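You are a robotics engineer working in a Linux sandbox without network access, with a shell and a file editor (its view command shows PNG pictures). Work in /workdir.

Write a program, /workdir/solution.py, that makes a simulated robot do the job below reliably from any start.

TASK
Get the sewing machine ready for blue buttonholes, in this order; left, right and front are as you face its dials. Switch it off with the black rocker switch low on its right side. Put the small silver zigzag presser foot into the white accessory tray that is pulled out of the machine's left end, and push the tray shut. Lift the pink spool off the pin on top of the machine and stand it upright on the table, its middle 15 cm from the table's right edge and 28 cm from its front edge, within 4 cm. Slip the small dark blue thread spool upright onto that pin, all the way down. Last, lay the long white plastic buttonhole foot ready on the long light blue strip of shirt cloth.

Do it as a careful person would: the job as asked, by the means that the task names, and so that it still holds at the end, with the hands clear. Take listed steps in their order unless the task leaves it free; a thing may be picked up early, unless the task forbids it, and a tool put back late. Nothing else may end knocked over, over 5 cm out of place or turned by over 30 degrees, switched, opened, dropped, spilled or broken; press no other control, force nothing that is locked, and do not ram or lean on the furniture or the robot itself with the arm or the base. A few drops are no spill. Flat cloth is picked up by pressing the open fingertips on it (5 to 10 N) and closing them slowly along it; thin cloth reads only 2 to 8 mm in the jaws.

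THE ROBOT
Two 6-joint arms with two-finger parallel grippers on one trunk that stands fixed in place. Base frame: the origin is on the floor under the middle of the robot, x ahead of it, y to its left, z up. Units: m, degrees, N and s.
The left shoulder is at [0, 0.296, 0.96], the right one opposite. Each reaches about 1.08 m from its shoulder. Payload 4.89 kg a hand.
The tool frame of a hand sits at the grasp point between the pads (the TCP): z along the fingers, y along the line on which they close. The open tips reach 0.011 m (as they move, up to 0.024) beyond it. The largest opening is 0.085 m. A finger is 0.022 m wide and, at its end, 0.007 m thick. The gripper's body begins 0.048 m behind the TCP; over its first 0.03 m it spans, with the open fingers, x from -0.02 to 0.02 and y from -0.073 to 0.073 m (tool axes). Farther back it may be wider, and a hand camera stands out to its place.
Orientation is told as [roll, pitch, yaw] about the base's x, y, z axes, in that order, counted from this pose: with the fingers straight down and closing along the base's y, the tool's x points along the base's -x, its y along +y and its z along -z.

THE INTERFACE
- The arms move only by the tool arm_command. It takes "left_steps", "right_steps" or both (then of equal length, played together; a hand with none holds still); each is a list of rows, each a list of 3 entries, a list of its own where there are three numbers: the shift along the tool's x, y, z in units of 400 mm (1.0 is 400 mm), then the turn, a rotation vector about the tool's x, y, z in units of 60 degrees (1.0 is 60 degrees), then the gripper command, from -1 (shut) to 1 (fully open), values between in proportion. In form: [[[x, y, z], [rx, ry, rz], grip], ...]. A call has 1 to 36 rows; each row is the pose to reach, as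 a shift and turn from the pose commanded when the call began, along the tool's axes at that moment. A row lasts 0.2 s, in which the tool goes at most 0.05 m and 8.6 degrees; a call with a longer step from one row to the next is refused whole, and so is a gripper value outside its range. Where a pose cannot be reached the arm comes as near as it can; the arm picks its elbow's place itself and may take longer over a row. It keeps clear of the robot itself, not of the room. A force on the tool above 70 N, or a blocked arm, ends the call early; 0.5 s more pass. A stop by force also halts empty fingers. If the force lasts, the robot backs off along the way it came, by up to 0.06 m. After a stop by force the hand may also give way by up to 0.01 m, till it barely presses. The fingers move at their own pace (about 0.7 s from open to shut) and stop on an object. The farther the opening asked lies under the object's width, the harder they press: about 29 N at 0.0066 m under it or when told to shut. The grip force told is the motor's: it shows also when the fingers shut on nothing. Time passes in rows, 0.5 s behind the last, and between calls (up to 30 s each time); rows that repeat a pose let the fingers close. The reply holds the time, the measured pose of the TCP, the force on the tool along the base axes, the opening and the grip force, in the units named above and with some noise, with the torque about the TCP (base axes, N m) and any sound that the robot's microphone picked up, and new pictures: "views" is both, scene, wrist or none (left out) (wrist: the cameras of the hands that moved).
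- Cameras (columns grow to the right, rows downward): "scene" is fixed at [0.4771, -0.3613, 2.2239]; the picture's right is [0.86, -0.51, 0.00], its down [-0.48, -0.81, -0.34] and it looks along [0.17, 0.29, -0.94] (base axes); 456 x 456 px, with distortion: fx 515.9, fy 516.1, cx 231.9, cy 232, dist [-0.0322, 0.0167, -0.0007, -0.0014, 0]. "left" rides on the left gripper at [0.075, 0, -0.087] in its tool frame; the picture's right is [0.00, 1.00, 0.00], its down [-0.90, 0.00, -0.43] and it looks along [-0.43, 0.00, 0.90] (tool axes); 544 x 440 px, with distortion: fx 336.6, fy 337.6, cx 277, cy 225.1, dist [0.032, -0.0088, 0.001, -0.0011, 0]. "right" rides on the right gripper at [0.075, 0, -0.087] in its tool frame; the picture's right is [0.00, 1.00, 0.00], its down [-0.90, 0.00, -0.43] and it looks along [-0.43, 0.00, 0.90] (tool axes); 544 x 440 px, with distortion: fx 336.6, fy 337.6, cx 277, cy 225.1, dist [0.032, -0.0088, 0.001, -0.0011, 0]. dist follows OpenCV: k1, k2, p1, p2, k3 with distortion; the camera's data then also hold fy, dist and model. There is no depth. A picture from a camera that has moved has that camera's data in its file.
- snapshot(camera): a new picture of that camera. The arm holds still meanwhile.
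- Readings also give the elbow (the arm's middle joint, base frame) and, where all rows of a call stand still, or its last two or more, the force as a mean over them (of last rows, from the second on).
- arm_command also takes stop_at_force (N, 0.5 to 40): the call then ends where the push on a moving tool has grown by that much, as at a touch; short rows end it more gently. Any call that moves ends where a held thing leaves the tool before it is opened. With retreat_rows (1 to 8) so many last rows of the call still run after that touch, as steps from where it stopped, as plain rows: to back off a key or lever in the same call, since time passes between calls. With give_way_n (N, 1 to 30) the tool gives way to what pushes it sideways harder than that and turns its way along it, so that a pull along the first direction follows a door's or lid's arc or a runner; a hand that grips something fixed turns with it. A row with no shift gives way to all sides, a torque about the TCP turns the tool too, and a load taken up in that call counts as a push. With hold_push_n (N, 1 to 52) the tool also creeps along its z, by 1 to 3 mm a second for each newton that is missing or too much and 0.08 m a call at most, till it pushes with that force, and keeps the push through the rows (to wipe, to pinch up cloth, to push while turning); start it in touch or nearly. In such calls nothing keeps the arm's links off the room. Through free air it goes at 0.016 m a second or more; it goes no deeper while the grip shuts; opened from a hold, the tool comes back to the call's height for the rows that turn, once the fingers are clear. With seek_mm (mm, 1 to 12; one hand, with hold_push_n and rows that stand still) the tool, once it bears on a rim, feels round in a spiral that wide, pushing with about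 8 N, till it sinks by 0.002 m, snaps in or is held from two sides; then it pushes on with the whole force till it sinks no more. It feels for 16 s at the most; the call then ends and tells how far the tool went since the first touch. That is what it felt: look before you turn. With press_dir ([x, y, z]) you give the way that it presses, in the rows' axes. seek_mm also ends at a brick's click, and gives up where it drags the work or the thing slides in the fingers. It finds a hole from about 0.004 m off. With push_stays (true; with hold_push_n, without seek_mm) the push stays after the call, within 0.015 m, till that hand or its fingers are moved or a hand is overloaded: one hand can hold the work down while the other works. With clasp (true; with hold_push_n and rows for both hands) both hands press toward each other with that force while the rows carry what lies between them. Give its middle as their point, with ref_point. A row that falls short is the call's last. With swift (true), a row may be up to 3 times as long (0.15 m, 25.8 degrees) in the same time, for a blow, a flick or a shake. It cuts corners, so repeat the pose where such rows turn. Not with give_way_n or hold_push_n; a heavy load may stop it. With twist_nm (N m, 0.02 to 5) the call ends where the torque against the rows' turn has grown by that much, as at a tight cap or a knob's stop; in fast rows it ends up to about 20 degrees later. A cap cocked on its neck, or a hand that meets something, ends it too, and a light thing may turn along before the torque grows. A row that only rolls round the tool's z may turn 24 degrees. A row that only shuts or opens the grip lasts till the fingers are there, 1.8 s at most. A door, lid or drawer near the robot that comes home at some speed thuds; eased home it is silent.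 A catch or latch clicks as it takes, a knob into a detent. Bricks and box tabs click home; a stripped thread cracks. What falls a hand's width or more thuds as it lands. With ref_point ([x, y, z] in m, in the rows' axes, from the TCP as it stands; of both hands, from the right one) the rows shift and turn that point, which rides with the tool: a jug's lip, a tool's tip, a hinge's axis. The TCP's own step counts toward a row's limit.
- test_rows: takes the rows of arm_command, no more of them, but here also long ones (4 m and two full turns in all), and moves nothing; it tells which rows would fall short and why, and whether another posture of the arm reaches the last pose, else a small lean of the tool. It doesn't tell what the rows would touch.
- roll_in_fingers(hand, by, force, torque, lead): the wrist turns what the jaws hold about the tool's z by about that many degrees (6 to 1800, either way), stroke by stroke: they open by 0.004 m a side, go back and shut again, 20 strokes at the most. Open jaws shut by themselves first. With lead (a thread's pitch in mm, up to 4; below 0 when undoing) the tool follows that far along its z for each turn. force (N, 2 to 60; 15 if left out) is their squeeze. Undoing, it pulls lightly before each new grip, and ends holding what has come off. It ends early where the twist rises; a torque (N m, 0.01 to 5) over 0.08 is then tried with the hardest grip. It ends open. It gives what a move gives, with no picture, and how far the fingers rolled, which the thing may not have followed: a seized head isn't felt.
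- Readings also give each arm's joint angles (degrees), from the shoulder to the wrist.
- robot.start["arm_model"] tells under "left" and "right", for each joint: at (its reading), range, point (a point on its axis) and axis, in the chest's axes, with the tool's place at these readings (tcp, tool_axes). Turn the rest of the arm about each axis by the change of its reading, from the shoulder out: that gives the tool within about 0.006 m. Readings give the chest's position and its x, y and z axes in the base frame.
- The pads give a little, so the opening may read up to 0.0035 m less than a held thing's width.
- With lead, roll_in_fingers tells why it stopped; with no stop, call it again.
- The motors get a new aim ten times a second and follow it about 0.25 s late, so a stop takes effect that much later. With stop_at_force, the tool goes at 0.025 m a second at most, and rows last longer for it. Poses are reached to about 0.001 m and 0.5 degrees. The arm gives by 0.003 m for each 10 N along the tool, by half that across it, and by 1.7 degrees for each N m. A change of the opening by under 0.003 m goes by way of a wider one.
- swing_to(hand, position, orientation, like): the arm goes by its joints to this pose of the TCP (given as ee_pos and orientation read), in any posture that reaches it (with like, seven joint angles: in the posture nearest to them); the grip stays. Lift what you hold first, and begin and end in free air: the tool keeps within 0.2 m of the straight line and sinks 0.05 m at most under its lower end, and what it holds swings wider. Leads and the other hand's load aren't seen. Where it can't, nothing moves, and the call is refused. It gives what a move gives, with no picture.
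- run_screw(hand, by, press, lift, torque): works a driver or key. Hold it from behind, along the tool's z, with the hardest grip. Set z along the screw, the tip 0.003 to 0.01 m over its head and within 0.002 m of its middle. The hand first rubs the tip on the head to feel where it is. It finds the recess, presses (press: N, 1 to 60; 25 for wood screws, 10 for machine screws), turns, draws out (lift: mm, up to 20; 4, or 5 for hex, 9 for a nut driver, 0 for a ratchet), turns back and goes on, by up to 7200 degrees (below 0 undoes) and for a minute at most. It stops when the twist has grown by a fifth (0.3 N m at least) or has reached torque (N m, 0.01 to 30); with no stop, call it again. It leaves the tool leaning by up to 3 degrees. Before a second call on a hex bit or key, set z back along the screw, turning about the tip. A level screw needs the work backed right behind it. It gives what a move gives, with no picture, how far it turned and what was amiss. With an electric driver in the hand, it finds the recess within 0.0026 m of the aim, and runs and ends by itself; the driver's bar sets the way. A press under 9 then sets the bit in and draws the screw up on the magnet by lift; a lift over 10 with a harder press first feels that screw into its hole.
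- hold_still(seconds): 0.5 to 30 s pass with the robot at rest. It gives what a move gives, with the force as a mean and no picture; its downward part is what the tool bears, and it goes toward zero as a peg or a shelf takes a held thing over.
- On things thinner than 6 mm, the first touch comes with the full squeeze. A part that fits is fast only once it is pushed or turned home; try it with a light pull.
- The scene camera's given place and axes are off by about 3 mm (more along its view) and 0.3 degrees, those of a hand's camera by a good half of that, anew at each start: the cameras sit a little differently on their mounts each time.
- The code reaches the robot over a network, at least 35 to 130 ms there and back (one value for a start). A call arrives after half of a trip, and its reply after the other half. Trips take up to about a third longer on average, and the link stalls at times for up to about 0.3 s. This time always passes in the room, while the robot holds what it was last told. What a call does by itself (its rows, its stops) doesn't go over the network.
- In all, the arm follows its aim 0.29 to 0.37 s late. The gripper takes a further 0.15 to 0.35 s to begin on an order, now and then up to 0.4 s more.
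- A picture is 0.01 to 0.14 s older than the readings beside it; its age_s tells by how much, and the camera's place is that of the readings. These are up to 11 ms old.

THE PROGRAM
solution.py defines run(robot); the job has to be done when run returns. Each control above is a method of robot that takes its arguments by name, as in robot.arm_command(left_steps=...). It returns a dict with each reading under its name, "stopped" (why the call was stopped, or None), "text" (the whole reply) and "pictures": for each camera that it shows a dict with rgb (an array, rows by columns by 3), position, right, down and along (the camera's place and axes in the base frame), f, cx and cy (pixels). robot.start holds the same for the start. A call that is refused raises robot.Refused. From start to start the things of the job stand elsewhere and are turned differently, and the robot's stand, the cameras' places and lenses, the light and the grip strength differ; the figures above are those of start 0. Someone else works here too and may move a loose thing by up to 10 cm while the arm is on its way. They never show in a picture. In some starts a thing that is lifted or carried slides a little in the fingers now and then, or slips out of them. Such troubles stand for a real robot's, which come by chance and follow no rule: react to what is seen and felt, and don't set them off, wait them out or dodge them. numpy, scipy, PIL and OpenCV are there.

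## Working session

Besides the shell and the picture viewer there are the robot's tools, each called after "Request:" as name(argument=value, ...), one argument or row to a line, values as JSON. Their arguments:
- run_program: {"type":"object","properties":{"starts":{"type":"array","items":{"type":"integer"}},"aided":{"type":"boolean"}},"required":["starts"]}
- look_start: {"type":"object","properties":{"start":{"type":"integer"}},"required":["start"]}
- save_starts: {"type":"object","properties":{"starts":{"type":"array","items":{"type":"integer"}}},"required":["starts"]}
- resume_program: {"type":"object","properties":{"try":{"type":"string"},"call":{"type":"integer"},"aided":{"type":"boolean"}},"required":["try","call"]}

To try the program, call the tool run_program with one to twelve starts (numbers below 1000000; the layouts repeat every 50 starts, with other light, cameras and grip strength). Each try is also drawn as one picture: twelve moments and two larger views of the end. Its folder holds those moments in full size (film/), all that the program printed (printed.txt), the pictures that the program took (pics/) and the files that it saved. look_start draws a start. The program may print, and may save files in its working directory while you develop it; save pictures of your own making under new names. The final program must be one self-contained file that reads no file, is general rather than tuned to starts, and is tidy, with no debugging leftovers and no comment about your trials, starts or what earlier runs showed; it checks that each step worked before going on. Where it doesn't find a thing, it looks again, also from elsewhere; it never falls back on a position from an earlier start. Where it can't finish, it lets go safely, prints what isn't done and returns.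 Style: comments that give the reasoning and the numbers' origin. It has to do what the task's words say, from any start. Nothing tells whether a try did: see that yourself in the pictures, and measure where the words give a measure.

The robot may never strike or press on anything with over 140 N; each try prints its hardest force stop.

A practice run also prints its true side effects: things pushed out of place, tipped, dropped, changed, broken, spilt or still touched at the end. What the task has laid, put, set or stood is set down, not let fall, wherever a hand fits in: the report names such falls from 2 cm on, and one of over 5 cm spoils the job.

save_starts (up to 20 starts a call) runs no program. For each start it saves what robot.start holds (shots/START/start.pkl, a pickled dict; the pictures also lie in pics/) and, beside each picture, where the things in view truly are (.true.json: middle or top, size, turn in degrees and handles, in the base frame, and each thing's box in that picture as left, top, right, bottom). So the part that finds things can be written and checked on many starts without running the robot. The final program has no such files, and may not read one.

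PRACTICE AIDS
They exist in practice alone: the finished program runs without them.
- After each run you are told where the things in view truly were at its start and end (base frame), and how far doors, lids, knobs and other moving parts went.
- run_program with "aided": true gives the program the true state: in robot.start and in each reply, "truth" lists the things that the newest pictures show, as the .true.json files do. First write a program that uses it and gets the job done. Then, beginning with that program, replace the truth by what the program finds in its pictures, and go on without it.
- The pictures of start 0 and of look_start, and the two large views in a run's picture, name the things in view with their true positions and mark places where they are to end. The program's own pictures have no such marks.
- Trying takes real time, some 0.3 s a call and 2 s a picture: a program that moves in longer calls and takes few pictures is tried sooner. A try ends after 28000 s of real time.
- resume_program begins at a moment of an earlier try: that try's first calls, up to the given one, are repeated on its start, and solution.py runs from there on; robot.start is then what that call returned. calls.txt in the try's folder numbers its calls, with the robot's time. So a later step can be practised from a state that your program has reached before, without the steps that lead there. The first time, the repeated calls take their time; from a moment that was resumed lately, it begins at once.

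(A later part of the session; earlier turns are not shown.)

```bash
cd /workdir && cat src/50_job.py
```

```text
# ---------------------------------------------------------------------------------------------
# The job
# ---------------------------------------------------------------------------------------------

TRIES = 5                      # for each step
HOVER = 0.07                   # the last look at a foot is taken from this far above the grip
TOUCH = 2.5                    # N, about four times the force reading's noise
PINK_PLACE = vec(0.28, 0.15, TABLE_Z)   # in the table's frame, as the task gives it

# A foot is taken from straight above, across its width: (width, places along it that are free of
# tabs with the best first, where its middle is to lie along the tool's x). The zigzag foot is to
# stick out to the camera's side, so that the hand stays clear of the tray's high front cover.
FOOT_GRIPS = {ZIGZAG: (0.016, [0.0], 0.005), BUTTONHOLE: (0.0208, [0.011, 0.025, 0.04, -0.0425], 0.0)}
FOOT_PLAY = 0.014              # the fingers open by this much more than a foot's width
SPOOL_OPENING = 0.055


def spool_grip(spool, azimuth):
    """A spool is taken just above its middle, with the fingers 30 degrees below level: steep enough
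    for the wrist to clear the table, and flat enough for the body to clear the pin. The camera then
    sees both the top and the lower end of the spool."""
    return putting(vec(0, 0, 0.01), spool.p + 0.031 * UP, tool_axes(60, azimuth, 180))


def before(grip):
    """Where the hand waits above a spool's grip."""
    return grip.raised(0.06).backed(0.03)


def lean(frame):
    return math.degrees(math.acos(np.clip(frame.R[2, 2], -1, 1)))


def upright(hand, held, place, share=1.0):
    """The tool pose that brings the held spool's underside to `place` and takes its lean out."""
    spool = hand.pose @ held
    axis = unit(np.cross(spool.R[:, 2], UP) + 1e-12)
    return putting(held.p, place, spin(share * lean(spool) * axis) @ hand.pose.R)


def distance(a, b):
    return np.linalg.norm((a - b)[:2])


def best(options, score, least=-math.inf):
    """The option with the highest score, if that is over `least`; else None."""
    scores = [score(option) for option in options]
    return options[np.argmax(scores)] if len(scores) and max(scores) > least else None


class Job:
    def __init__(self, robot):
        self.room = Room()
        self.left, self.right = Hand(robot, "left", self.room), Hand(robot, "right", self.room)
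        self.left.other, self.right.other = self.right, self.left
        self.on_table = {ZIGZAG, BUTTONHOLE, BLUE, CLOTH}
        self.seen = {}          # the frames of loose things, where they were last seen
        self.spool_hand = None  # the hand for the spools, and the direction in which it takes them at the pin
        self.pin_azimuth = None

    def use(self, hand):
        hand.other.park()
        return hand

    # ----- looking -----

    def note(self, picture):
        """Take down where the picture shows the loose things, and give these."""
        things = TableView(picture, self.room, self.on_table).things
        for name, frame in things.items():
            self.place(name, frame)
        return things

    def place(self, name, frame):
        self.seen[name] = frame
        if name != CLOTH:
            self.room.things[name] = foot_balls(frame, name) if name in BODY else spool_balls(frame)

    def find(self, hand, name):
        """Look for a thing where it was last seen, and then all over this end of the table."""
        reach, far = (0.13, 0.42) if name == CLOTH else (0.07, 0.3)
        places = [self.seen[name].p] if name in self.seen else []
        places += [self.room.table([x, y, TABLE_Z]) for x, y in
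                   ((0.27, 0.3), (0.27, 0.12), (0.1, 0.2), (0.15, 0.45), (0.38, 0.48))]
        # A spool's thread shows only in a slanted view, and the lamp's glare moves with the view.
        slants = [unit(vec(-0.5, 0, 1)), UP] if name in THREAD_RADIUS else [UP, unit(vec(-0.5, 0, 1))]
        for place, slant in [(places[0], slant) for slant in slants] + [(p, s) for s in slants for p in places[1:]]:
            try:
                things = self.note(hand.look(place + rim(reach, 0, range(0, 360, 30))[:, 0], far, self.room.machine.R @ slant))
            except Unreachable:
                continue
            if name in things:
                return things[name]
        raise Trouble(f"the {name} is nowhere to be seen on the table")

    def survey(self):
        """Find the machine, the table's edges and what lies about."""
        room, pictures = self.room, []
        # Nothing is known yet, so the hands stay at their start height, far over the table.
        for azimuth in (0, 30, -30):
            for hand, y in ((self.left, 0.28), (self.right, -0.24)):
                hand.travel(Pose(vec(0.45, y, 1.28), tool_axes(35, azimuth)))
                pictures.append(hand.picture())
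            room.machine = find_machine(pictures[-2:])
            if room.machine is not None:
                break
        else:
            raise Trouble("the sewing machine is nowhere to be seen")
        hand = self.use(self.right)
        close = hand.look(room.machine(PANEL_EDGES[::6, 0]), 0.38, room.machine.R @ unit(vec(-1, 0, 1)))
        room.machine = fit_machine([close], room.machine, [8, 5, 3, 2]) or room.machine
        pictures = []
        corner = room.machine(grid(np.linspace(-0.55, -0.15, 5), np.linspace(-0.11, 0.25, 5), TABLE_Z))
        for far, slant in ((0.5, (0, -0.2)), (0.46, (0.1, 0.25)), (0.56, (-0.2, 0)), (0.42, (0.2, -0.3))):
            pictures.append(hand.look(corner, far, room.machine.R @ unit(vec(*slant, 1))))
            room.table = find_table(pictures, room.machine) if len(pictures) > 1 else None
            if room.table is not None:
                break
        else:
            raise Trouble("the table's edges are not to be seen")
        for picture in pictures:
            self.note(picture)

    # ----- the switch -----

    def switch_off(self):
        """Press the rocker's O with one corner of the shut fingers, which leaves the I half free."""
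        hand, machine = self.use(self.right), self.room.machine
        corner, inward = vec(-FINGER_HALF_WIDTH, FINGER_THICKNESS, tip_length(0)), machine.R[:, 1]
        press = best([putting(corner, machine(SWITCH_OFF), machine.R @ tool_axes(45, azimuth)) for azimuth in (50, 60, 70)],
                     lambda pose: min(0.004, hand.gap([pose.backed(0.05), pose.backed(0.012)], 0)), 0)
        if press is None:
            raise Trouble("the switch is out of reach")
        hand.open_to(WIDEST)
        hand.travel(press.backed(0.08))
        rocker = find_rocker(hand.picture(), machine)
        if rocker is None:
            rocker = find_rocker(hand.look(machine(SWITCH_OFF - [0, 0.03, 0]), 0.2, machine.R @ unit(vec(-1, -1, 0.7))), machine)
            hand.travel(press.backed(0.08))
        if rocker is None:
            raise Trouble("the switch is not to be seen")
        mark, on = rocker
        if on:
            press = putting(corner, mark - 0.001 * machine.R[:, 0] - 0.003 * UP, press.R)   # low, for leverage
            hand.open_to(0)
            hand.settle(press.shifted(-0.012 * inward), 0.0012)
            hand.feel(press.shifted(0.008 * inward), 8, 0.001)   # it rocks over at about 4 N, after 3 mm
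            clicked = hand.clicked
            hand.line(press.shifted(-0.02 * inward))
            hand.line(press.backed(0.08))
            hand.open_to(WIDEST)
            rocker = find_rocker(hand.picture(), machine)
            if rocker[1] if rocker else not clicked:
                raise Trouble("the switch has not rocked over")

    # ----- the feet -----

    def foot_grip(self, hand, name, foot):
        """The best free pose for taking a foot, with the open tips on the table; or None."""
        width, places, offset = FOOT_GRIPS[name]
        tips = vec(offset, 0, tip_length(width + FOOT_PLAY))
        options = [(putting(tips, foot([along, 0, 0]), tool_axes(0, foot.yaw + flip)), rank)
                   for rank, along in enumerate(places) for flip in (0, 180)]

        def score(option):
            pose, rank = option
            gap = min(hand.gap([pose, pose.raised(0.035)], width + FOOT_PLAY, (name, "other arm")),
                      hand.gap([pose.raised(HOVER)], WIDEST, (name, "other arm")))
            return -1 if gap < 0.002 else 1 + min(gap, 0.008) - 0.001 * rank - 1e-6 * hand.effort(pose)

        option = best(options, score, 0)
        return option and option[0]

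    def drag_clear(self, hand, name, foot):
        """Draw a foot out with a fingertip on its back, to where there is room for the hand."""
        width, places, _ = FOOT_GRIPS[name]
        spot = foot([0.025 if name == BUTTONHOLE else 0, 0, 0.006])
        presses = [putting(vec(0.008, 0, tip_length(0)), spot, tool_axes(20, azimuth)) for azimuth in (0, -30, 30, -60, 60)]
        for length, azimuth in itertools.product((0.03, 0.05, 0.08), (180, 150, -150, 120, -120, 90, -90, 60, -60, 0)):
            shift = length * self.room.machine.R @ heading(azimuth)
            way = [share * shift for share in np.linspace(0, 1, round(length / 0.005) + 1)]
            gaps = [self.room.gap(foot_balls(foot.shifted(step), name), NO_LOAD, (name,)) for step in way]
            if min(gaps) < min(gaps[0] - 0.001, 0.005) or gaps[-1] < 0.02 or not self.foot_grip(hand, name, foot.shifted(shift)):
                continue
            press = best(presses, lambda pose: min(0.01, hand.gap([pose.backed(0.09), pose, pose.shifted(shift)], 0, (name,))), 0.002)
            if press is not None:
                break
        else:
            raise Trouble(f"there is no room to take the {name}")
        hand.travel(press.backed(0.09))
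        seen = self.note(hand.picture()).get(name)
        if seen is None or distance(seen.p, foot.p) > 0.004:
            return
        hand.open_to(0)
        hand.line(press.raised(0.01))
        hand.feel(press.raised(-0.008), TOUCH, 0.001)
        pressed = hand.aim.raised(-0.001)   # the arm's give makes about 3 N of this millimetre
        hand.free_move([pressed.shifted(step) for step in way])
        hand.line(hand.aim.backed(0.09))
        self.place(name, foot.shifted(shift))

    def take_foot(self, hand, name):
        """Grip a foot, with the tips on the table. Gives its frame in the tool's."""
        width, foot = FOOT_GRIPS[name][0], None
        for _ in range(2 * TRIES):
            foot = foot or self.find(hand, name)
            grip = self.foot_grip(hand, name, foot)
            if grip is None:
                self.drag_clear(hand, name, foot)
                foot = None
                continue
            # It may have been moved meanwhile: go on only if it is seen again from right above it.
            hand.travel(grip.raised(HOVER))
            foot = self.note(hand.picture()).get(name)
            aimed, grip = grip, foot and self.foot_grip(hand, name, foot)
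            if grip and distance(grip.p, aimed.p) < 0.015 and np.linalg.norm(rotation_vector(grip.R @ aimed.R.T)) < 20:
                break
        else:
            raise Trouble(f"the {name} is not where it was seen")
        hand.open_to(width + FOOT_PLAY)
        hand.settle(grip.raised(0.015), 0.0012)
        if not hand.feel(grip.raised(-0.008), TOUCH) or hand.pose.p[2] > grip.p[2] + 0.003:
            raise Trouble(f"the fingertips did not come down beside the {name}")
        # The tips stay on the table, as the zigzag foot's sole is only 2 mm thick. A light grip
        # first lets the foot turn into line.
        hand.open_to(width - 0.004)
        hand.open_to(0)
        if not 0.4 * width < hand.opening < width + 0.003:
            raise Trouble(f"the fingers missed the {name}")
        held = grip.inverse() @ foot
        hand.load = foot_balls(held, name)
        self.room.things.pop(name)
        return held

    def look_at_tray(self):
        """A picture from above the tray, the place it was taken from, and where it shows the tray's end."""
        hand, machine = self.use(self.left), self.room.machine
        end = TRAY_SHUT_Y + self.room.tray_out
        points = machine(grid(np.linspace(-0.08, 0.02, 4), np.linspace(max(end - 0.12, 0.25), end + 0.02, 5), TRAY_TOP_Z + 0.003))
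        for far, slant in ((0.19, (0, 0)), (0.25, (-0.15, 0.1)), (0.3, (-0.3, 0.2))):
            picture = hand.look(points, far, machine.R @ unit(vec(*slant, 1)))
            tray = find_tray(picture, machine)
            if tray is not None:
                self.room.tray_out = tray[1]
                return picture, hand.aim, machine.shifted(machine.R @ vec(tray[0], tray[1] - TRAY_TRAVEL, 0))
        raise Trouble("the tray is not to be seen")

    def stow_zigzag_foot(self):
        hand = self.use(self.left)
        empty, viewpoint, tray = self.look_at_tray()
        if self.room.tray_out < TRAY_TRAVEL - 0.015:
            raise Trouble("the tray is not pulled out")
        held = self.take_foot(hand, ZIGZAG)
        hand.line(hand.aim.raised(HOVER))
        # The hand fits only between the machine's head and the tray's end cap, closing along the tray
        # and nearly upright; it leans back as little as the reach asks for.
        over, down = TRAY_TOP_Z + 0.02, BIN_FLOOR_Z + 0.02

        def at(x, tilt, z):
            return putting(held.p, tray([x, 0.303, z]), tray.R @ tool_axes(tilt, 0))

        def score(option):
            gap = hand.gap([at(*option, z) for z in (over, TRAY_TOP_Z - 0.02, down + 0.003)], hand.opening + 0.005)
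            return min(gap, 0.002) - 1e-5 * option[1] - 0.01 * abs(option[0] - np.mean(BIN_X))

        option = best(list(itertools.product((-0.043, -0.041, -0.039, -0.037), range(0, 19, 3))), score, -0.005)
        if option is None:
            raise Trouble("the tray is out of reach")
        hand.travel(at(*option, over))
        hand.settle(at(*option, over), 0.001)
        hand.feel(at(*option, BIN_FLOOR_Z - 0.003), 3, 0.002)
        if hand.pose(held.p)[2] > down + 0.004:
            raise Trouble("the zigzag foot did not go down into the tray")
        hand.line(hand.aim.raised(0.001))
        hand.let_go(hand.opening + 0.006)
        hand.line(at(*option, over))
        hand.travel(viewpoint)
        hand.open_to(WIDEST)
        # The foot covers 5 cm2, of which some may be hidden or as grey as the bin.
        if bin_change(empty, hand.picture(), tray) < 1e-4:
            raise Trouble("the zigzag foot does not show in the tray")
        self.on_table.remove(ZIGZAG)

    def shut_tray(self):
        """Push the middle of the end cap, below its grip, with one corner of the shut fingers."""
        hand, machine = self.use(self.left), self.room.machine
        corner, end = vec(-FINGER_HALF_WIDTH, -FINGER_THICKNESS, tip_length(0)), TRAY_SHUT_Y + self.room.tray_out

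        def at(azimuth, y):
            return putting(corner, machine([-0.035, y, 0.81]), machine.R @ tool_axes(45, azimuth))

        azimuth = best((-80, -65, -50, -35), lambda a: min(0.01, hand.gap(
            [at(a, end + 0.025).raised(0.06), at(a, end + 0.025), at(a, TRAY_SHUT_Y)], 0, ("tray",))), 0)
        if azimuth is None:
            raise Trouble("the tray's end is out of reach")
        hand.open_to(0)
        hand.travel(at(azimuth, end + 0.025).raised(0.06))
        hand.line(at(azimuth, end + 0.025))
        hand.feel(at(azimuth, TRAY_SHUT_Y - 0.009), 15, 0.004)   # it slides at a few newtons
        self.room.tray_out = machine.local(hand.pose(corner))[1] - TRAY_SHUT_Y
        hand.line(at(azimuth, TRAY_SHUT_Y + self.room.tray_out + 0.05))
        self.look_at_tray()
        if self.room.tray_out > 0.003:
            raise Trouble("the tray has not gone all the way in")

    def lay_buttonhole_foot(self):
        foot = self.seen.get(BUTTONHOLE) or self.find(self.use(self.left), BUTTONHOLE)
        hand = self.use(max((self.left, self.right), key=lambda hand: (
            self.foot_grip(hand, BUTTONHOLE, foot) is not None, -distance(hand.arm.shoulder @ hand.arm.mirror, foot.p))))
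        self.find(hand, CLOTH)
        held = self.take_foot(hand, BUTTONHOLE)
        hand.line(hand.aim.raised(0.018))
        cloth = self.seen[CLOTH]
        # With its guide the foot reaches from -72 to 54 mm, so its own middle goes 9 mm past the strip's.
        ends = [cloth @ level_pose(0, 0, 0.002, flip) @ level_pose(0.009, 0, 0, 0) @ held.inverse() for flip in (0, 180)]
        ends = sorted((end for end in ends if hand.gap([end, end.raised(HOVER)], ignore=("other arm",)) > 0), key=hand.effort)
        if not ends:
            raise Trouble("the strip of cloth is out of reach")
        end = hand.carry_low([end.raised(0.018) for end in ends]).raised(-0.018)
        hand.feel(end.raised(-0.008), TOUCH)
        if hand.pose.p[2] > end.p[2] + 0.004:   # one end hangs down: let the table turn it level
            hand.feel(end.raised(-0.008), 2 * TOUCH)
        hand.line(hand.aim.raised(0.001))
        hand.let_go(FOOT_GRIPS[BUTTONHOLE][0] + FOOT_PLAY)
        hand.line(end.raised(HOVER))
        self.place(BUTTONHOLE, end @ held)
        cloth, foot = self.find(hand, CLOTH), self.find(hand, BUTTONHOLE)
        if np.any(np.abs(cloth.local(foot_balls(foot, BUTTONHOLE)[:, :3])[:, :2]) > CLOTH_SIZE / 2 - 0.008):
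            raise Trouble("the buttonhole foot is not wholly on the strip")

    # ----- the spools -----

    def pin_grip(self):
        """The hand for the spools, and its grip on a spool that sits on the pin."""
        seat = self.room.machine.raised(PIN_SEAT_Z)

        def score(option):
            hand, azimuth = option
            grip = spool_grip(seat, azimuth)
            gap = hand.gap([grip, grip.raised(0.07), before(grip)], WIDEST, ("pin", "other arm"))
            if gap < 0.002:
                return -1
            # Keep the elbow bent and the roll off its limit, so that there is room for corrections.
            angles = hand.arm.joints(grip.raised(0.07))
            return (1000 * min(gap, 0.01) + min(angles[2], 50) / 5 + min(175 - abs(angles[5]), 15) / 3
                    + 5 * (angles[4] < 90) + 4 * (hand is self.right))

        option = best(list(itertools.product((self.right, self.left), range(-90, 91, 5))), score, 0)
        if option is None:
            raise Trouble("the pin is out of reach")
        return self.use(option[0]), spool_grip(seat, option[1])

    def table_grip(self, hand, name, spool):
        """The best free grip on a spool that stands on the table; or None."""
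        def score(grip):
            gap = hand.gap([grip, grip.raised(0.05), before(grip)], SPOOL_OPENING, (name,))
            return -1 if gap < 0.003 else 1 + min(gap, 0.012) - 2e-5 * hand.effort(before(grip))

        return best([spool_grip(spool, azimuth) for azimuth in range(-130, 131, 10)], score, 0)

    def grip_spool(self, hand, name, spool, grip):
        """Come down round the spool and shut the fingers, if it is still there then."""
        hand.open_to(SPOOL_OPENING)
        hand.line(grip.raised(0.045))
        touched = hand.feel(grip, TOUCH, 0.005)
        there = None if touched else seek_flange(hand.picture(), spool, 0.005)
        if there is None:
            raise Trouble(f"the {name} is not between the fingers")
        hand.settle(grip.shifted((there.p - spool.p) * [1, 1, 0]), 0.0012)
        hand.open_to(0)
        if abs(hand.opening - 0.028) > 0.005:
            raise Trouble(f"the fingers missed the {name}")
        held = grip.inverse() @ spool
        hand.load = spool_balls(held)
        self.room.things.pop(name, None)
        return held

    def take_spool(self, hand, name):
        """Lift a spool off the table. Gives its frame in the tool's."""
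        spool = None
        for _ in range(2 * TRIES):
            spool = spool or self.find(hand, name)
            grip = self.table_grip(hand, name, spool)
            if grip is None:
                raise Trouble(f"there is no room to take the {name}")
            # It may have been moved meanwhile: go on only if it is seen again from right above it.
            hand.travel(before(grip))
            aimed, spool = spool, self.note(hand.picture()).get(name)
            if spool and distance(spool.p, aimed.p) < 0.006:
                break
        else:
            raise Trouble(f"the {name} is not where it was seen")
        held = self.grip_spool(hand, name, spool, grip.shifted(spool.p - aimed.p))
        hand.line(hand.aim.raised(HOVER))
        return held

    def measure_held(self, hand, name, held):
        """The spool's frame in the tool's, as the camera sees it now."""
        for _ in range(2):
            spool = fit_held_spool(hand.picture(), hand.pose @ held, name)
            if spool is not None:
                held = hand.pose.inverse() @ spool
                hand.load = spool_balls(held)
                return held
            hand.line(hand.aim.raised(0.01).backed(0.01))   # another background
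        raise Trouble(f"the {name} is not to be made out in the fingers")

    def stand_spool(self, hand, name, held, place):
        """Stand the held spool on the table at `place`, or as near to it as there is room."""
        def clearance(shift):
            balls = spool_balls(level_pose(*place + shift, 0))
            return min(0.045, self.room.gap(balls, NO_LOAD)) - 0.6 * np.linalg.norm(shift)

        # Of the 4 cm that the task allows, up to 2.4 serve to leave room round the other things.
        shifts = [np.zeros(3)] + [r * heading(a) for r in (0.008, 0.016, 0.024) for a in range(0, 360, 30)]
        for shift in sorted(shifts, key=clearance, reverse=True):
            spool = level_pose(*place + shift, 0)
            grip = self.table_grip(hand, name, spool) if clearance(shift) > -0.012 else None
            if grip is not None:
                break
        else:
            raise Trouble(f"there is no room to stand the {name}")
        hand.travel(grip.raised(HOVER))
        held = self.measure_held(hand, name, held)
        ends = (upright(hand, held, spool.p, share) for share in (1, 0.7, 0.4, 0))
        end = next((end for end in ends if hand.gap([end, before(end)], SPOOL_OPENING) > 0.002), grip)
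        hand.line(end.raised(0.012))
        if not hand.feel(end.raised(-0.012), TOUCH):
            raise Trouble(f"the {name} did not meet the table")
        hand.let_go(SPOOL_OPENING)
        hand.line(before(hand.aim))
        hand.open_to(WIDEST)
        self.on_table.add(name)
        self.place(name, spool)
        return self.note(hand.picture()).get(name) or self.find(hand, name)

    def spool_on_pin(self, hand, grip):
        """From above the pin: the name and frame of the spool on it, and else the pin's tip."""
        machine = self.room.machine
        hand.open_to(WIDEST)
        hand.travel(before(grip))
        for pose in (before(grip), grip.raised(0.06), before(grip).backed(0.03)):
            if np.linalg.norm(pose.p - hand.pose.p) > 0.005:
                hand.line(pose)
            picture = hand.picture()
            spool = seek_flange(picture, machine.raised(PIN_SEAT_Z), 0.005)
            name = spool and spool_name(picture, spool)
            if name:
                return name, spool
            tip = find_pin(picture, machine)
            if tip is not None:
                return None, tip
        raise Trouble("the pin is not to be seen")

    def stand_pink_spool(self):
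        hand, grip = self.pin_grip()
        name, spool = (None, None) if PINK in self.seen else self.spool_on_pin(hand, grip)
        if name == PINK:
            held = self.grip_spool(hand, PINK, spool, grip.shifted((spool.p - self.room.machine.p) * [1, 1, 0]))
            # Slowly and straight up, till it is 7 mm clear of the pin.
            if hand.feel(hand.aim.raised(PIN_TIP_Z - PIN_SEAT_Z + 0.007), 10, 0.005):
                raise Trouble("the pink spool sticks on the pin")
        else:
            self.on_table.add(PINK)
            held = self.take_spool(hand, PINK)
        spool = self.stand_spool(hand, PINK, held, self.room.table(PINK_PLACE))
        if distance(spool.p, self.room.table(PINK_PLACE)) > 0.032:
            raise Trouble("the pink spool stands off its place")

    def mount_blue_spool(self):
        hand, grip = self.pin_grip()
        name, tip = self.spool_on_pin(hand, grip)
        if name is None:
            held = self.take_spool(hand, BLUE)
            hand.travel(grip.raised(PIN_TIP_Z - PIN_SEAT_Z + 0.009))
            self.slip_on(hand, held, tip)
            name, spool = self.spool_on_pin(hand, grip)
        else:
            spool = tip
        if name != BLUE or spool.p[2] > PIN_SEAT_Z + 0.004:
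            raise Trouble("the blue spool is not all the way down on the pin")
        self.on_table.remove(BLUE)

    def slip_on(self, hand, held, tip):
        """The hole has 1.4 mm of play round the pin, and the spool can shift in the fingers by more
        than that. So it is measured there before each try."""
        length = PIN_TIP_Z - PIN_SEAT_Z
        misses = [np.zeros(3)] * 2 + [0.0012 * heading(azimuth) for azimuth in range(0, 360, 90)]
        for miss in misses:
            for _ in range(3):
                held = self.measure_held(hand, BLUE, held)
                over = upright(hand, held, tip + miss + 0.005 * UP)
                if hand.gap([over, over.raised(-length)], ignore=("pin",)) < -0.005:
                    raise Trouble("the blue spool has turned too far in the fingers")
                near = np.linalg.norm(hand.pose(held.p) - over(held.p)) < 0.001
                hand.settle(over, 0.0005)
                if near:
                    break
            if not hand.feel(over.raised(-0.017), TOUCH, 0.001) or hand.pose(held.p)[2] < PIN_TIP_Z - 0.006:
                break
            hand.line(over)
        else:
            raise Trouble("the blue spool does not find the pin")
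        for force in (4, 8):   # rubbing on the pin may end the first push early
            hand.feel(over.raised(-length - 0.012), force, 0.002)
            if hand.pose(held.p)[2] < PIN_SEAT_Z + 0.002:
                break
        hand.let_go(SPOOL_OPENING)
        hand.line(before(hand.aim))

    # ----- when a step fails -----

    def back_off(self):
        """Put down what a hand still holds, and take both hands up into free air."""
        for hand in (self.left, self.right):
            if hand.holding:
                self.put_down(hand)
            elif hand.gap_at(hand.angles, cruising=True) < TRAVEL_GAP:
                if hand.grip == -1 and hand.opening > 0.002:
                    hand.open_to(hand.opening + 0.008)
                hand.line(best([hand.aim.raised(up).backed(back) for up, back in ((0.07, 0), (0.05, 0.04), (0, 0.07), (0.03, 0))],
                               lambda pose: hand.gap([pose], ignore=("pin",))))

    def put_down(self, hand):
        raise Trouble("todo")

    def attempt(self, step):
        for tries_left in reversed(range(TRIES)):
            try:
                return step()
            except Trouble as trouble:
                print(f"Trouble: {trouble}.")
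                self.back_off()
                if not tries_left:
                    raise


def run(robot):
    job = Job(robot)
    steps = [(job.survey, "finding the machine and the table"),
             (job.switch_off, "switching the machine off"),
             (job.stow_zigzag_foot, "putting the zigzag foot into the tray"),
             (job.shut_tray, "shutting the tray"),
             (job.stand_pink_spool, "standing the pink spool on the table"),
             (job.mount_blue_spool, "slipping the blue spool onto the pin"),
             (job.lay_buttonhole_foot, "laying the buttonhole foot on the strip")]
    try:
        while steps:
            job.attempt(steps[0][0])
            steps.pop(0)
    except (Trouble, robot.Refused) as trouble:
        print(f"Stopped: {trouble}. Not done: {'; '.join(what for _, what in steps)}.")
    else:
        print("All steps are done.")
    job.left.park()
    job.right.park()
```

```bash
cd /workdir && cat src/40_machine.py src/42_parts.py src/44_spools.py
```

```text
# ---------------------------------------------------------------------------------------------
# Seeing the hand camera's mount, the machine and the table
# ---------------------------------------------------------------------------------------------

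def finger_edges():
    """Edges of the wide open fingers in the tool's frame, measured in the hand cameras' pictures."""
    edges = []
    for s in (-1, 1):
        edges += [edge((-0.011, s * 0.04274, -0.025), (-0.011, s * 0.04274, 0.004), (0, -s, 0), 10),
                  edge((-0.011, s * 0.0435, -0.0262), (-0.011, s * 0.0455, -0.0262), (0, 0, -1), 4),
                  edge((0.011, s * 0.0447, -0.0264), (0.011, s * 0.0477, -0.0264), (0, 0, 1), 4),
                  edge((0.011, s * 0.0441, -0.025), (0.011, s * 0.0441, 0.004), (0, s, 0), 10),
                  edge((0.011, s * 0.04926, -0.025), (0.011, s * 0.04926, -0.001), (0, -s, 0), 10),
                  edge((-0.006, s * 0.0427, 0.011), (0.005, s * 0.0427, 0.011), (0, -s, 0), 6),
                  edge((0.009, s * 0.0433, 0.0104), (0.009, s * 0.0445, 0.0104), (0, 0, 1), 4)]
    return np.concatenate(edges)


def find_mount_error(picture):
    """How the camera sits off its given place (by up to 4 mm), told by where the open fingers show."""
    edges = finger_edges()

    def error(values):
        return Pose(values[:3], spin(values[3:]))

    def outline(values):
        return picture.pixels(edges, CAMERA_MOUNT @ error(values))

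    # The fingers are about 0.1 m from the camera, where 4 mm make 14 pixels.
    shifts = [vec(x, y, 0, 0, 0, 0) for x, y in itertools.product(np.arange(-0.0048, 0.005, 0.0006), repeat=2)]
    start = max(shifts, key=lambda values: step_across(picture.shade, outline(values), 1.5).clip(max=2).sum())
    fit = fit_outline([(picture.shade, 0.5, outline)], start, [0.001, 0.001, 0.002, 0.15, 0.15, 0.15], [5, 3, 2], 0.6)
    return error(fit.values) if fit.support > 0.6 else None


# The outline of the purple L round the dials, in the machine's frame.
PANEL_X = -0.081
PANEL_EDGES = np.concatenate([
    edge((PANEL_X, 0.115, 1.0395), (PANEL_X, -0.05, 1.0395), (0, 0, 1), 24),
    edge((PANEL_X, 0.1235, 0.985), (PANEL_X, 0.1235, 1.031), (0, 1, 0), 10),
    edge((PANEL_X, 0.115, 0.9755), (PANEL_X, 0.032, 0.9755), (0, 0, -1), 12),
    edge((PANEL_X, 0.0174, 0.897), (PANEL_X, 0.0174, 0.962), (0, 1, 0), 12),
    edge((PANEL_X, 0.009, 0.8876), (PANEL_X, -0.05, 0.8876), (0, 0, -1), 10),
    edge((PANEL_X, -0.0585, 0.897), (PANEL_X, -0.0585, 1.031), (0, -1, 0), 22)])


def find_machine(pictures):
    """The machine's frame, from pictures that show its front."""
    # Search all that the arms could reach for purple just inside the L and white just outside it.
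    # The white dials and lettering inside begin 6 mm from its edge.
    at, outward = PANEL_EDGES[::2, 0], unit(PANEL_EDGES[::2, 2] - PANEL_EDGES[::2, 0])
    probes = np.stack([at - 0.003 * outward, at + 0.01 * outward])
    places = np.array(list(itertools.product(np.arange(0.55, 1.2, 0.006), np.arange(-0.5, 0.5, 0.006), [0])))
    purples = [cv2.GaussianBlur(picture.purple().astype(np.float32), (0, 0), 1.5) for picture in pictures]
    best = (0, None)
    for yaw in range(-24, 25, 8):
        points = places[:, None, None] + probes @ turn("z", yaw).T
        score = 0
        for picture, purple in zip(pictures, purples):
            found = nearest(purple, picture.pixels(points)).mean(axis=2)
            score = score + found[:, 0] - found[:, 1]
        if score.max() > best[0]:
            best = (score.max(), level_pose(*places[score.argmax()], yaw))
    return fit_machine(pictures, best[1], [8, 5, 3, 2]) if best[0] > 0.25 else None


def fit_machine(pictures, guess, reaches):
    def frame(values):
        return level_pose(values[0], values[1], 0, values[2])

    views = []
    for picture in pictures:
        shown = PANEL_EDGES[picture.shows(guess(PANEL_EDGES[:, 0]))]
        if len(shown):
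            views.append((picture.shade, 0.8, lambda values, p=picture, e=shown: p.pixels(frame(values)(e))))
    fit = fit_outline(views, [*guess.p[:2], guess.yaw], [0.01, 0.01, 5], reaches)
    return frame(fit.values) if fit.support > 0.6 else None


class Colours:
    """Masks of the things' colours. They are judged against the table's wood in the same picture,
    which takes out the camera's brightness and colour cast."""

    def __init__(self, picture, machine):
        pixels = picture.pixels(machine(grid(np.arange(-0.5, -0.1, 0.01), np.arange(-0.06, 0.6, 0.01), TABLE_Z)))
        pixels = pixels[nearest(picture.free, pixels) > 0]
        if len(pixels) < 10:
            raise Trouble("the table is not in the picture")
        # The wood is the darker part of what shows there.
        greys = sample(picture.grey, pixels)
        pixels = pixels[greys <= 1.5 * np.percentile(greys, 20)]
        blue, red = picture.ratio(2, 0), picture.ratio(0, 1)
        self.light = picture.grey / np.median(sample(picture.grey, pixels))
        bluer, redder = blue - np.median(sample(blue, pixels)), red - np.median(sample(red, pixels))
        # Against the wood, the cloth reads 0.5 to 0.65 bluer and white plastic under 0.35; white
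        # that is clipped reads as no colour at all.
        self.cloth = (bluer > 0.4) & (blue > 0.04) & (self.light > 1.7)
        self.white = (self.light > 2.0) & ~self.cloth & (redder < 0.25)


def find_table(pictures, machine):
    """The table's frame, from pictures taken at different places over it.

    An edge is a straight step in brightness that falls on the same line at the table's height in
    two pictures; the floor's joints and shadows lie deeper and do not."""
    bare = [picture.free & ~cv2.dilate(np.uint8(Colours(picture, machine).cloth), np.ones((9, 9))) for picture in pictures]

    def strongest(axis, offsets, spans):
        best = (0.0, None)
        for yaw in np.arange(-4, 4.1, 0.5):
            frame = machine @ level_pose(0, 0, TABLE_Z, yaw)
            points = frame(offsets[:, None, None] * np.eye(3)[axis] + spans[:, None] * np.eye(3)[1 - axis])
            steps = []
            for picture, usable in zip(pictures, bare):
                pixels = picture.pixels(points)
                shade = np.ma.array(sample(picture.shade, pixels), mask=nearest(usable, pixels) == 0)
                step = shade[4:] - shade[:-4]
                # The median passes over whatever lies along a part of the line; 18 cm of it must show.
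                steps.append(np.abs(np.ma.median(step, axis=1).filled(0)) * (step.count(axis=1) >= 18))
            second = np.sort(steps, axis=0)[-2]
            if second.max() > best[0]:
                best = (second.max(), frame.R[:, axis], frame(offsets[second.argmax() + 2] * np.eye(3)[axis]))
        return best

    # The machine stands at the table's back and near its right end. The robot's own plate is about
    # as high as the table, so the search begins 4 cm ahead of that.
    nearest_x = max(-0.7, ROBOT_BOXES[0, 1] + 0.04 - machine.p[0])
    front = strongest(0, np.arange(nearest_x, -0.25, 0.001), np.arange(-0.05, 0.5, 0.01))
    right = strongest(1, np.arange(-0.3, 0.0, 0.001), np.arange(-0.45, -0.1, 0.01))
    if min(front[0], right[0]) < 0.3:
        return None
    x, y = np.linalg.solve([front[1][:2], right[1][:2]], [front[1] @ front[2], right[1] @ right[2]])
    return level_pose(x, y, 0, azimuth_of(front[1]))
# ---------------------------------------------------------------------------------------------
# Seeing the rocker, the tray and the pin
# ---------------------------------------------------------------------------------------------

def find_rocker(picture, machine):
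    """The place of the rocker's O and whether the machine is on, from a slanted view; or None."""
    step = 0.00025
    backs, ups = np.arange(-0.016, 0.016, step), np.arange(-0.016, 0.028, step)
    points = machine(SWITCH_OFF + grid(backs, ups)[..., [0, 2, 1]])
    face = np.float32(sample(picture.shade, picture.pixels(points)))
    # The white marks' strokes are under 3 mm wide, so an opening that wide leaves the bare rocker.
    bare = cv2.morphologyEx(face, cv2.MORPH_OPEN, disc(7))
    black = cv2.erode(np.uint8(bare < (bare.min() + np.percentile(bare, 80)) / 2), disc(3))
    marks = (face - bare) * black
    _, _, stats, centres = cv2.connectedComponentsWithStats(np.uint8(marks > 0.5 * marks.max()))
    largest = 1 + np.argsort(stats[1:, cv2.CC_STAT_AREA])[-2:]
    if len(largest) < 2:
        return None
    (o_up, o_back), (i_up, i_back) = sorted(step * centres[largest], key=lambda centre: centre[0])
    if not 0.009 < i_up - o_up < 0.016:   # the marks are 12.5 mm apart
        return None
    # Seen from the front, the half that stands out of the wall seems to lie farther back.
    return machine(SWITCH_OFF + vec(backs[0] + o_back, 0, ups[0] + o_up)), o_back > i_back


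# The upper edges of the tray's end cap that show against the table, with the tray shut.
TRAY_END_EDGE = edge((-0.08, TRAY_SHUT_Y, 0.843), (0.01, TRAY_SHUT_Y, 0.843), (0, -1, 0), 19)
TRAY_BACK_EDGE = edge((0.019, 0.247, 0.843), (0.019, 0.278, 0.843), (-1, 0, 0), 10)


def find_tray(picture, machine):
    """How far the tray's end lies back (x) and out (y) of its shut place, seen from above; or None."""
    def outline(values):
        return picture.pixels(machine(np.vstack([TRAY_END_EDGE, TRAY_BACK_EDGE]) + [*values, 0]))

    def evidence(out):
        samples = outline([0, out])[:len(TRAY_END_EDGE)]
        return np.median(step_across(picture.shade, samples, 2) * nearest(picture.free, samples[:, 0]))

    out = max(np.arange(-0.01, TRAY_TRAVEL + 0.015, 0.0005), key=evidence)
    fit = fit_outline([(picture.shade, 1.0, outline)], [0, out], [0.002, 0.002], [5, 3], 1.5)
    return fit.values if fit.support > 0.5 else None


def bin_change(before, after, machine):
    """The area of the tray's bin (m2) that looks different in two pictures from one place."""
    step = 0.0005
    points = machine(grid(np.arange(*BIN_X, step), np.arange(*BIN_Y, step), BIN_FLOOR_Z + 0.01))
    a, b = (np.float32(np.log(sample(p.grey, p.pixels(points)) + 8)) for p in (before, after))
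    # A shift of a pixel is no change: compare with the range of the neighbourhood.
    b -= np.median(b - a)
    change = np.maximum(b - cv2.dilate(a, disc(2)), cv2.erode(a, disc(2)) - b)
    changed = cv2.morphologyEx(np.uint8(change > 0.15), cv2.MORPH_CLOSE, disc(4))
    return cv2.morphologyEx(changed, cv2.MORPH_OPEN, disc(4)).sum() * step ** 2


def find_pin(picture, machine):
    """The tip of the bare pin, which shows darker than the machine's top; or None."""
    facing = azimuth_of(machine.local(picture.camera.p))
    sides = [heading(facing + side) for side in (-90, 90)]
    edges = np.vstack([edge(PIN_RADIUS * s + (PIN_TIP_Z - 0.03) * UP, PIN_RADIUS * s + (PIN_TIP_Z - 0.002) * UP, s, 10)
                       for s in sides] + [rim(PIN_RADIUS - 0.0003, PIN_TIP_Z, facing + np.linspace(125, 235, 12), False)])

    def outline(values):
        return picture.pixels(machine(edges + [*values, 0]))

    start = max(itertools.product(np.arange(-0.005, 0.0051, 0.0005), repeat=2),
                key=lambda values: step_across(picture.shade, outline(values), 1.5).clip(max=2).sum())
    fit = fit_outline([(picture.shade, 0.4, outline)], start, [0.002, 0.002], [3, 2], 0.8)
    return machine([*fit.values, PIN_TIP_Z]) if fit.support > 0.7 else None


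# ---------------------------------------------------------------------------------------------
# Seeing a spool
# ---------------------------------------------------------------------------------------------
# A spool's frame lies in the middle of its underside, with z along its axis.

PINK, BLUE = "pink spool", "blue spool"
THREAD_RADIUS = {PINK: 0.0135, BLUE: 0.0115}


def spool_balls(spool):
    centres = np.vstack([rim(0.0075, z, range(0, 360, 60))[:, 0] for z in (0.007, 0.02, 0.034, 0.047)])
    return np.c_[spool(centres), np.full(len(centres), 0.009)]


def thread_tint(picture, name):
    """A channel that is high on this spool's thread and about zero on white and grey."""
    return picture.ratio(0, 1) if name == PINK else picture.ratio(2, 0)


def flange_edges(facing):
    """The top flange and its hole. Of the flange's rim the upper edge shows on the far side, and
    the lower one on the side `facing` the camera."""
    angles = np.arange(0, 360, 10)
    flange = rim(SPOOL_RADIUS, SPOOL_HEIGHT - FLANGE / 2, angles)
    flange[..., 2] -= 0.3 * FLANGE * np.cos(np.radians(angles - facing))[:, None]
    return np.vstack([flange, rim(HOLE_RADIUS, SPOOL_HEIGHT, angles[::2], False)])


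def fit_flange(picture, guess, spread, reaches=(4, 2)):
    """A spool's frame from its top flange alone; it keeps the axis of `guess`. None if none is there."""
    edges = guess(flange_edges(azimuth_of(guess.local(picture.camera.p))))
    edges = edges[picture.shows(edges[:, 0])]
    if len(edges) < 36:
        return None
    fit = fit_outline([(picture.shade, 0.5, lambda shift: picture.pixels(edges + shift))], np.zeros(3), spread, reaches)
    return guess.shifted(fit.values) if fit.support > 0.55 else None


def seek_flange(picture, guess, within):
    """A spool's frame, where its top may lie some way to the side of the guess."""
    edges = guess(flange_edges(azimuth_of(guess.local(picture.camera.p))))
    steps = np.arange(-within, within + 1e-6, 0.0007)
    shifts = grid(steps, steps).reshape(-1, 3) @ guess.R.T
    shift = max(shifts, key=lambda s: step_across(picture.shade, picture.pixels(edges + s), 2.5).clip(max=3).sum())
    return fit_flange(picture, guess.shifted(shift), [0.004] * 3, (8, 4, 2))


def fit_held_spool(picture, guess, name):
    """The frame of a spool between the fingers, where it may have slid and turned; or None.

    The flange gives the top. The place where the thread ends on the lower flange gives the axis."""
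    guess = seek_flange(picture, guess, 0.012)
    if guess is None:
        return None
    facing = azimuth_of(guess.local(picture.camera.p))
    flange, thread = flange_edges(facing), rim(THREAD_RADIUS[name], FLANGE, facing + np.linspace(-55, 55, 23))
    tint, top = thread_tint(picture, name), SPOOL_HEIGHT * UP

    def frame(values):
        axes = guess.R @ spin([*values[3:], 0])
        return Pose(guess(top) + values[:3] - axes @ top, axes)

    across = heading(facing + 90)[:2]
    start = max((np.r_[0, 0, 0, angle * across] for angle in np.arange(-20, 20.1, 0.5)),
                key=lambda values: np.median(step_across(tint, picture.pixels(frame(values)(thread)), 2.5)))
    fit = fit_outline([(picture.shade, 0.5, lambda values: picture.pixels(frame(values)(flange))),
                       (tint, 0.08, lambda values: picture.pixels(frame(values)(thread)))],
                      start, [0.003, 0.003, 0.003, 5, 5], [6, 3, 2])
    return frame(fit.values) if fit.support > 0.55 else None


def spool_name(picture, spool):
    """Which spool this is, by the thread on its side against its white flange; None if that does not show."""
    facing = azimuth_of(spool.local(picture.camera.p))
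    side = picture.pixels(spool([rim(0.012, z, facing + vec(-30, 0, 30))[:, 0] for z in np.arange(0.005, 0.04, 0.005)]))
    white = picture.pixels(spool(rim(0.009, SPOOL_HEIGHT, range(0, 360, 20))[:, 0]))
    # The pink reads about 0.8 over the white and the blue 0.7; wood stays under 0.25.
    for name in THREAD_RADIUS:
        tint = thread_tint(picture, name)
        if np.percentile(sample(tint, side), 75) - np.median(sample(tint, white)) > 0.38:
            return name
    return None
```

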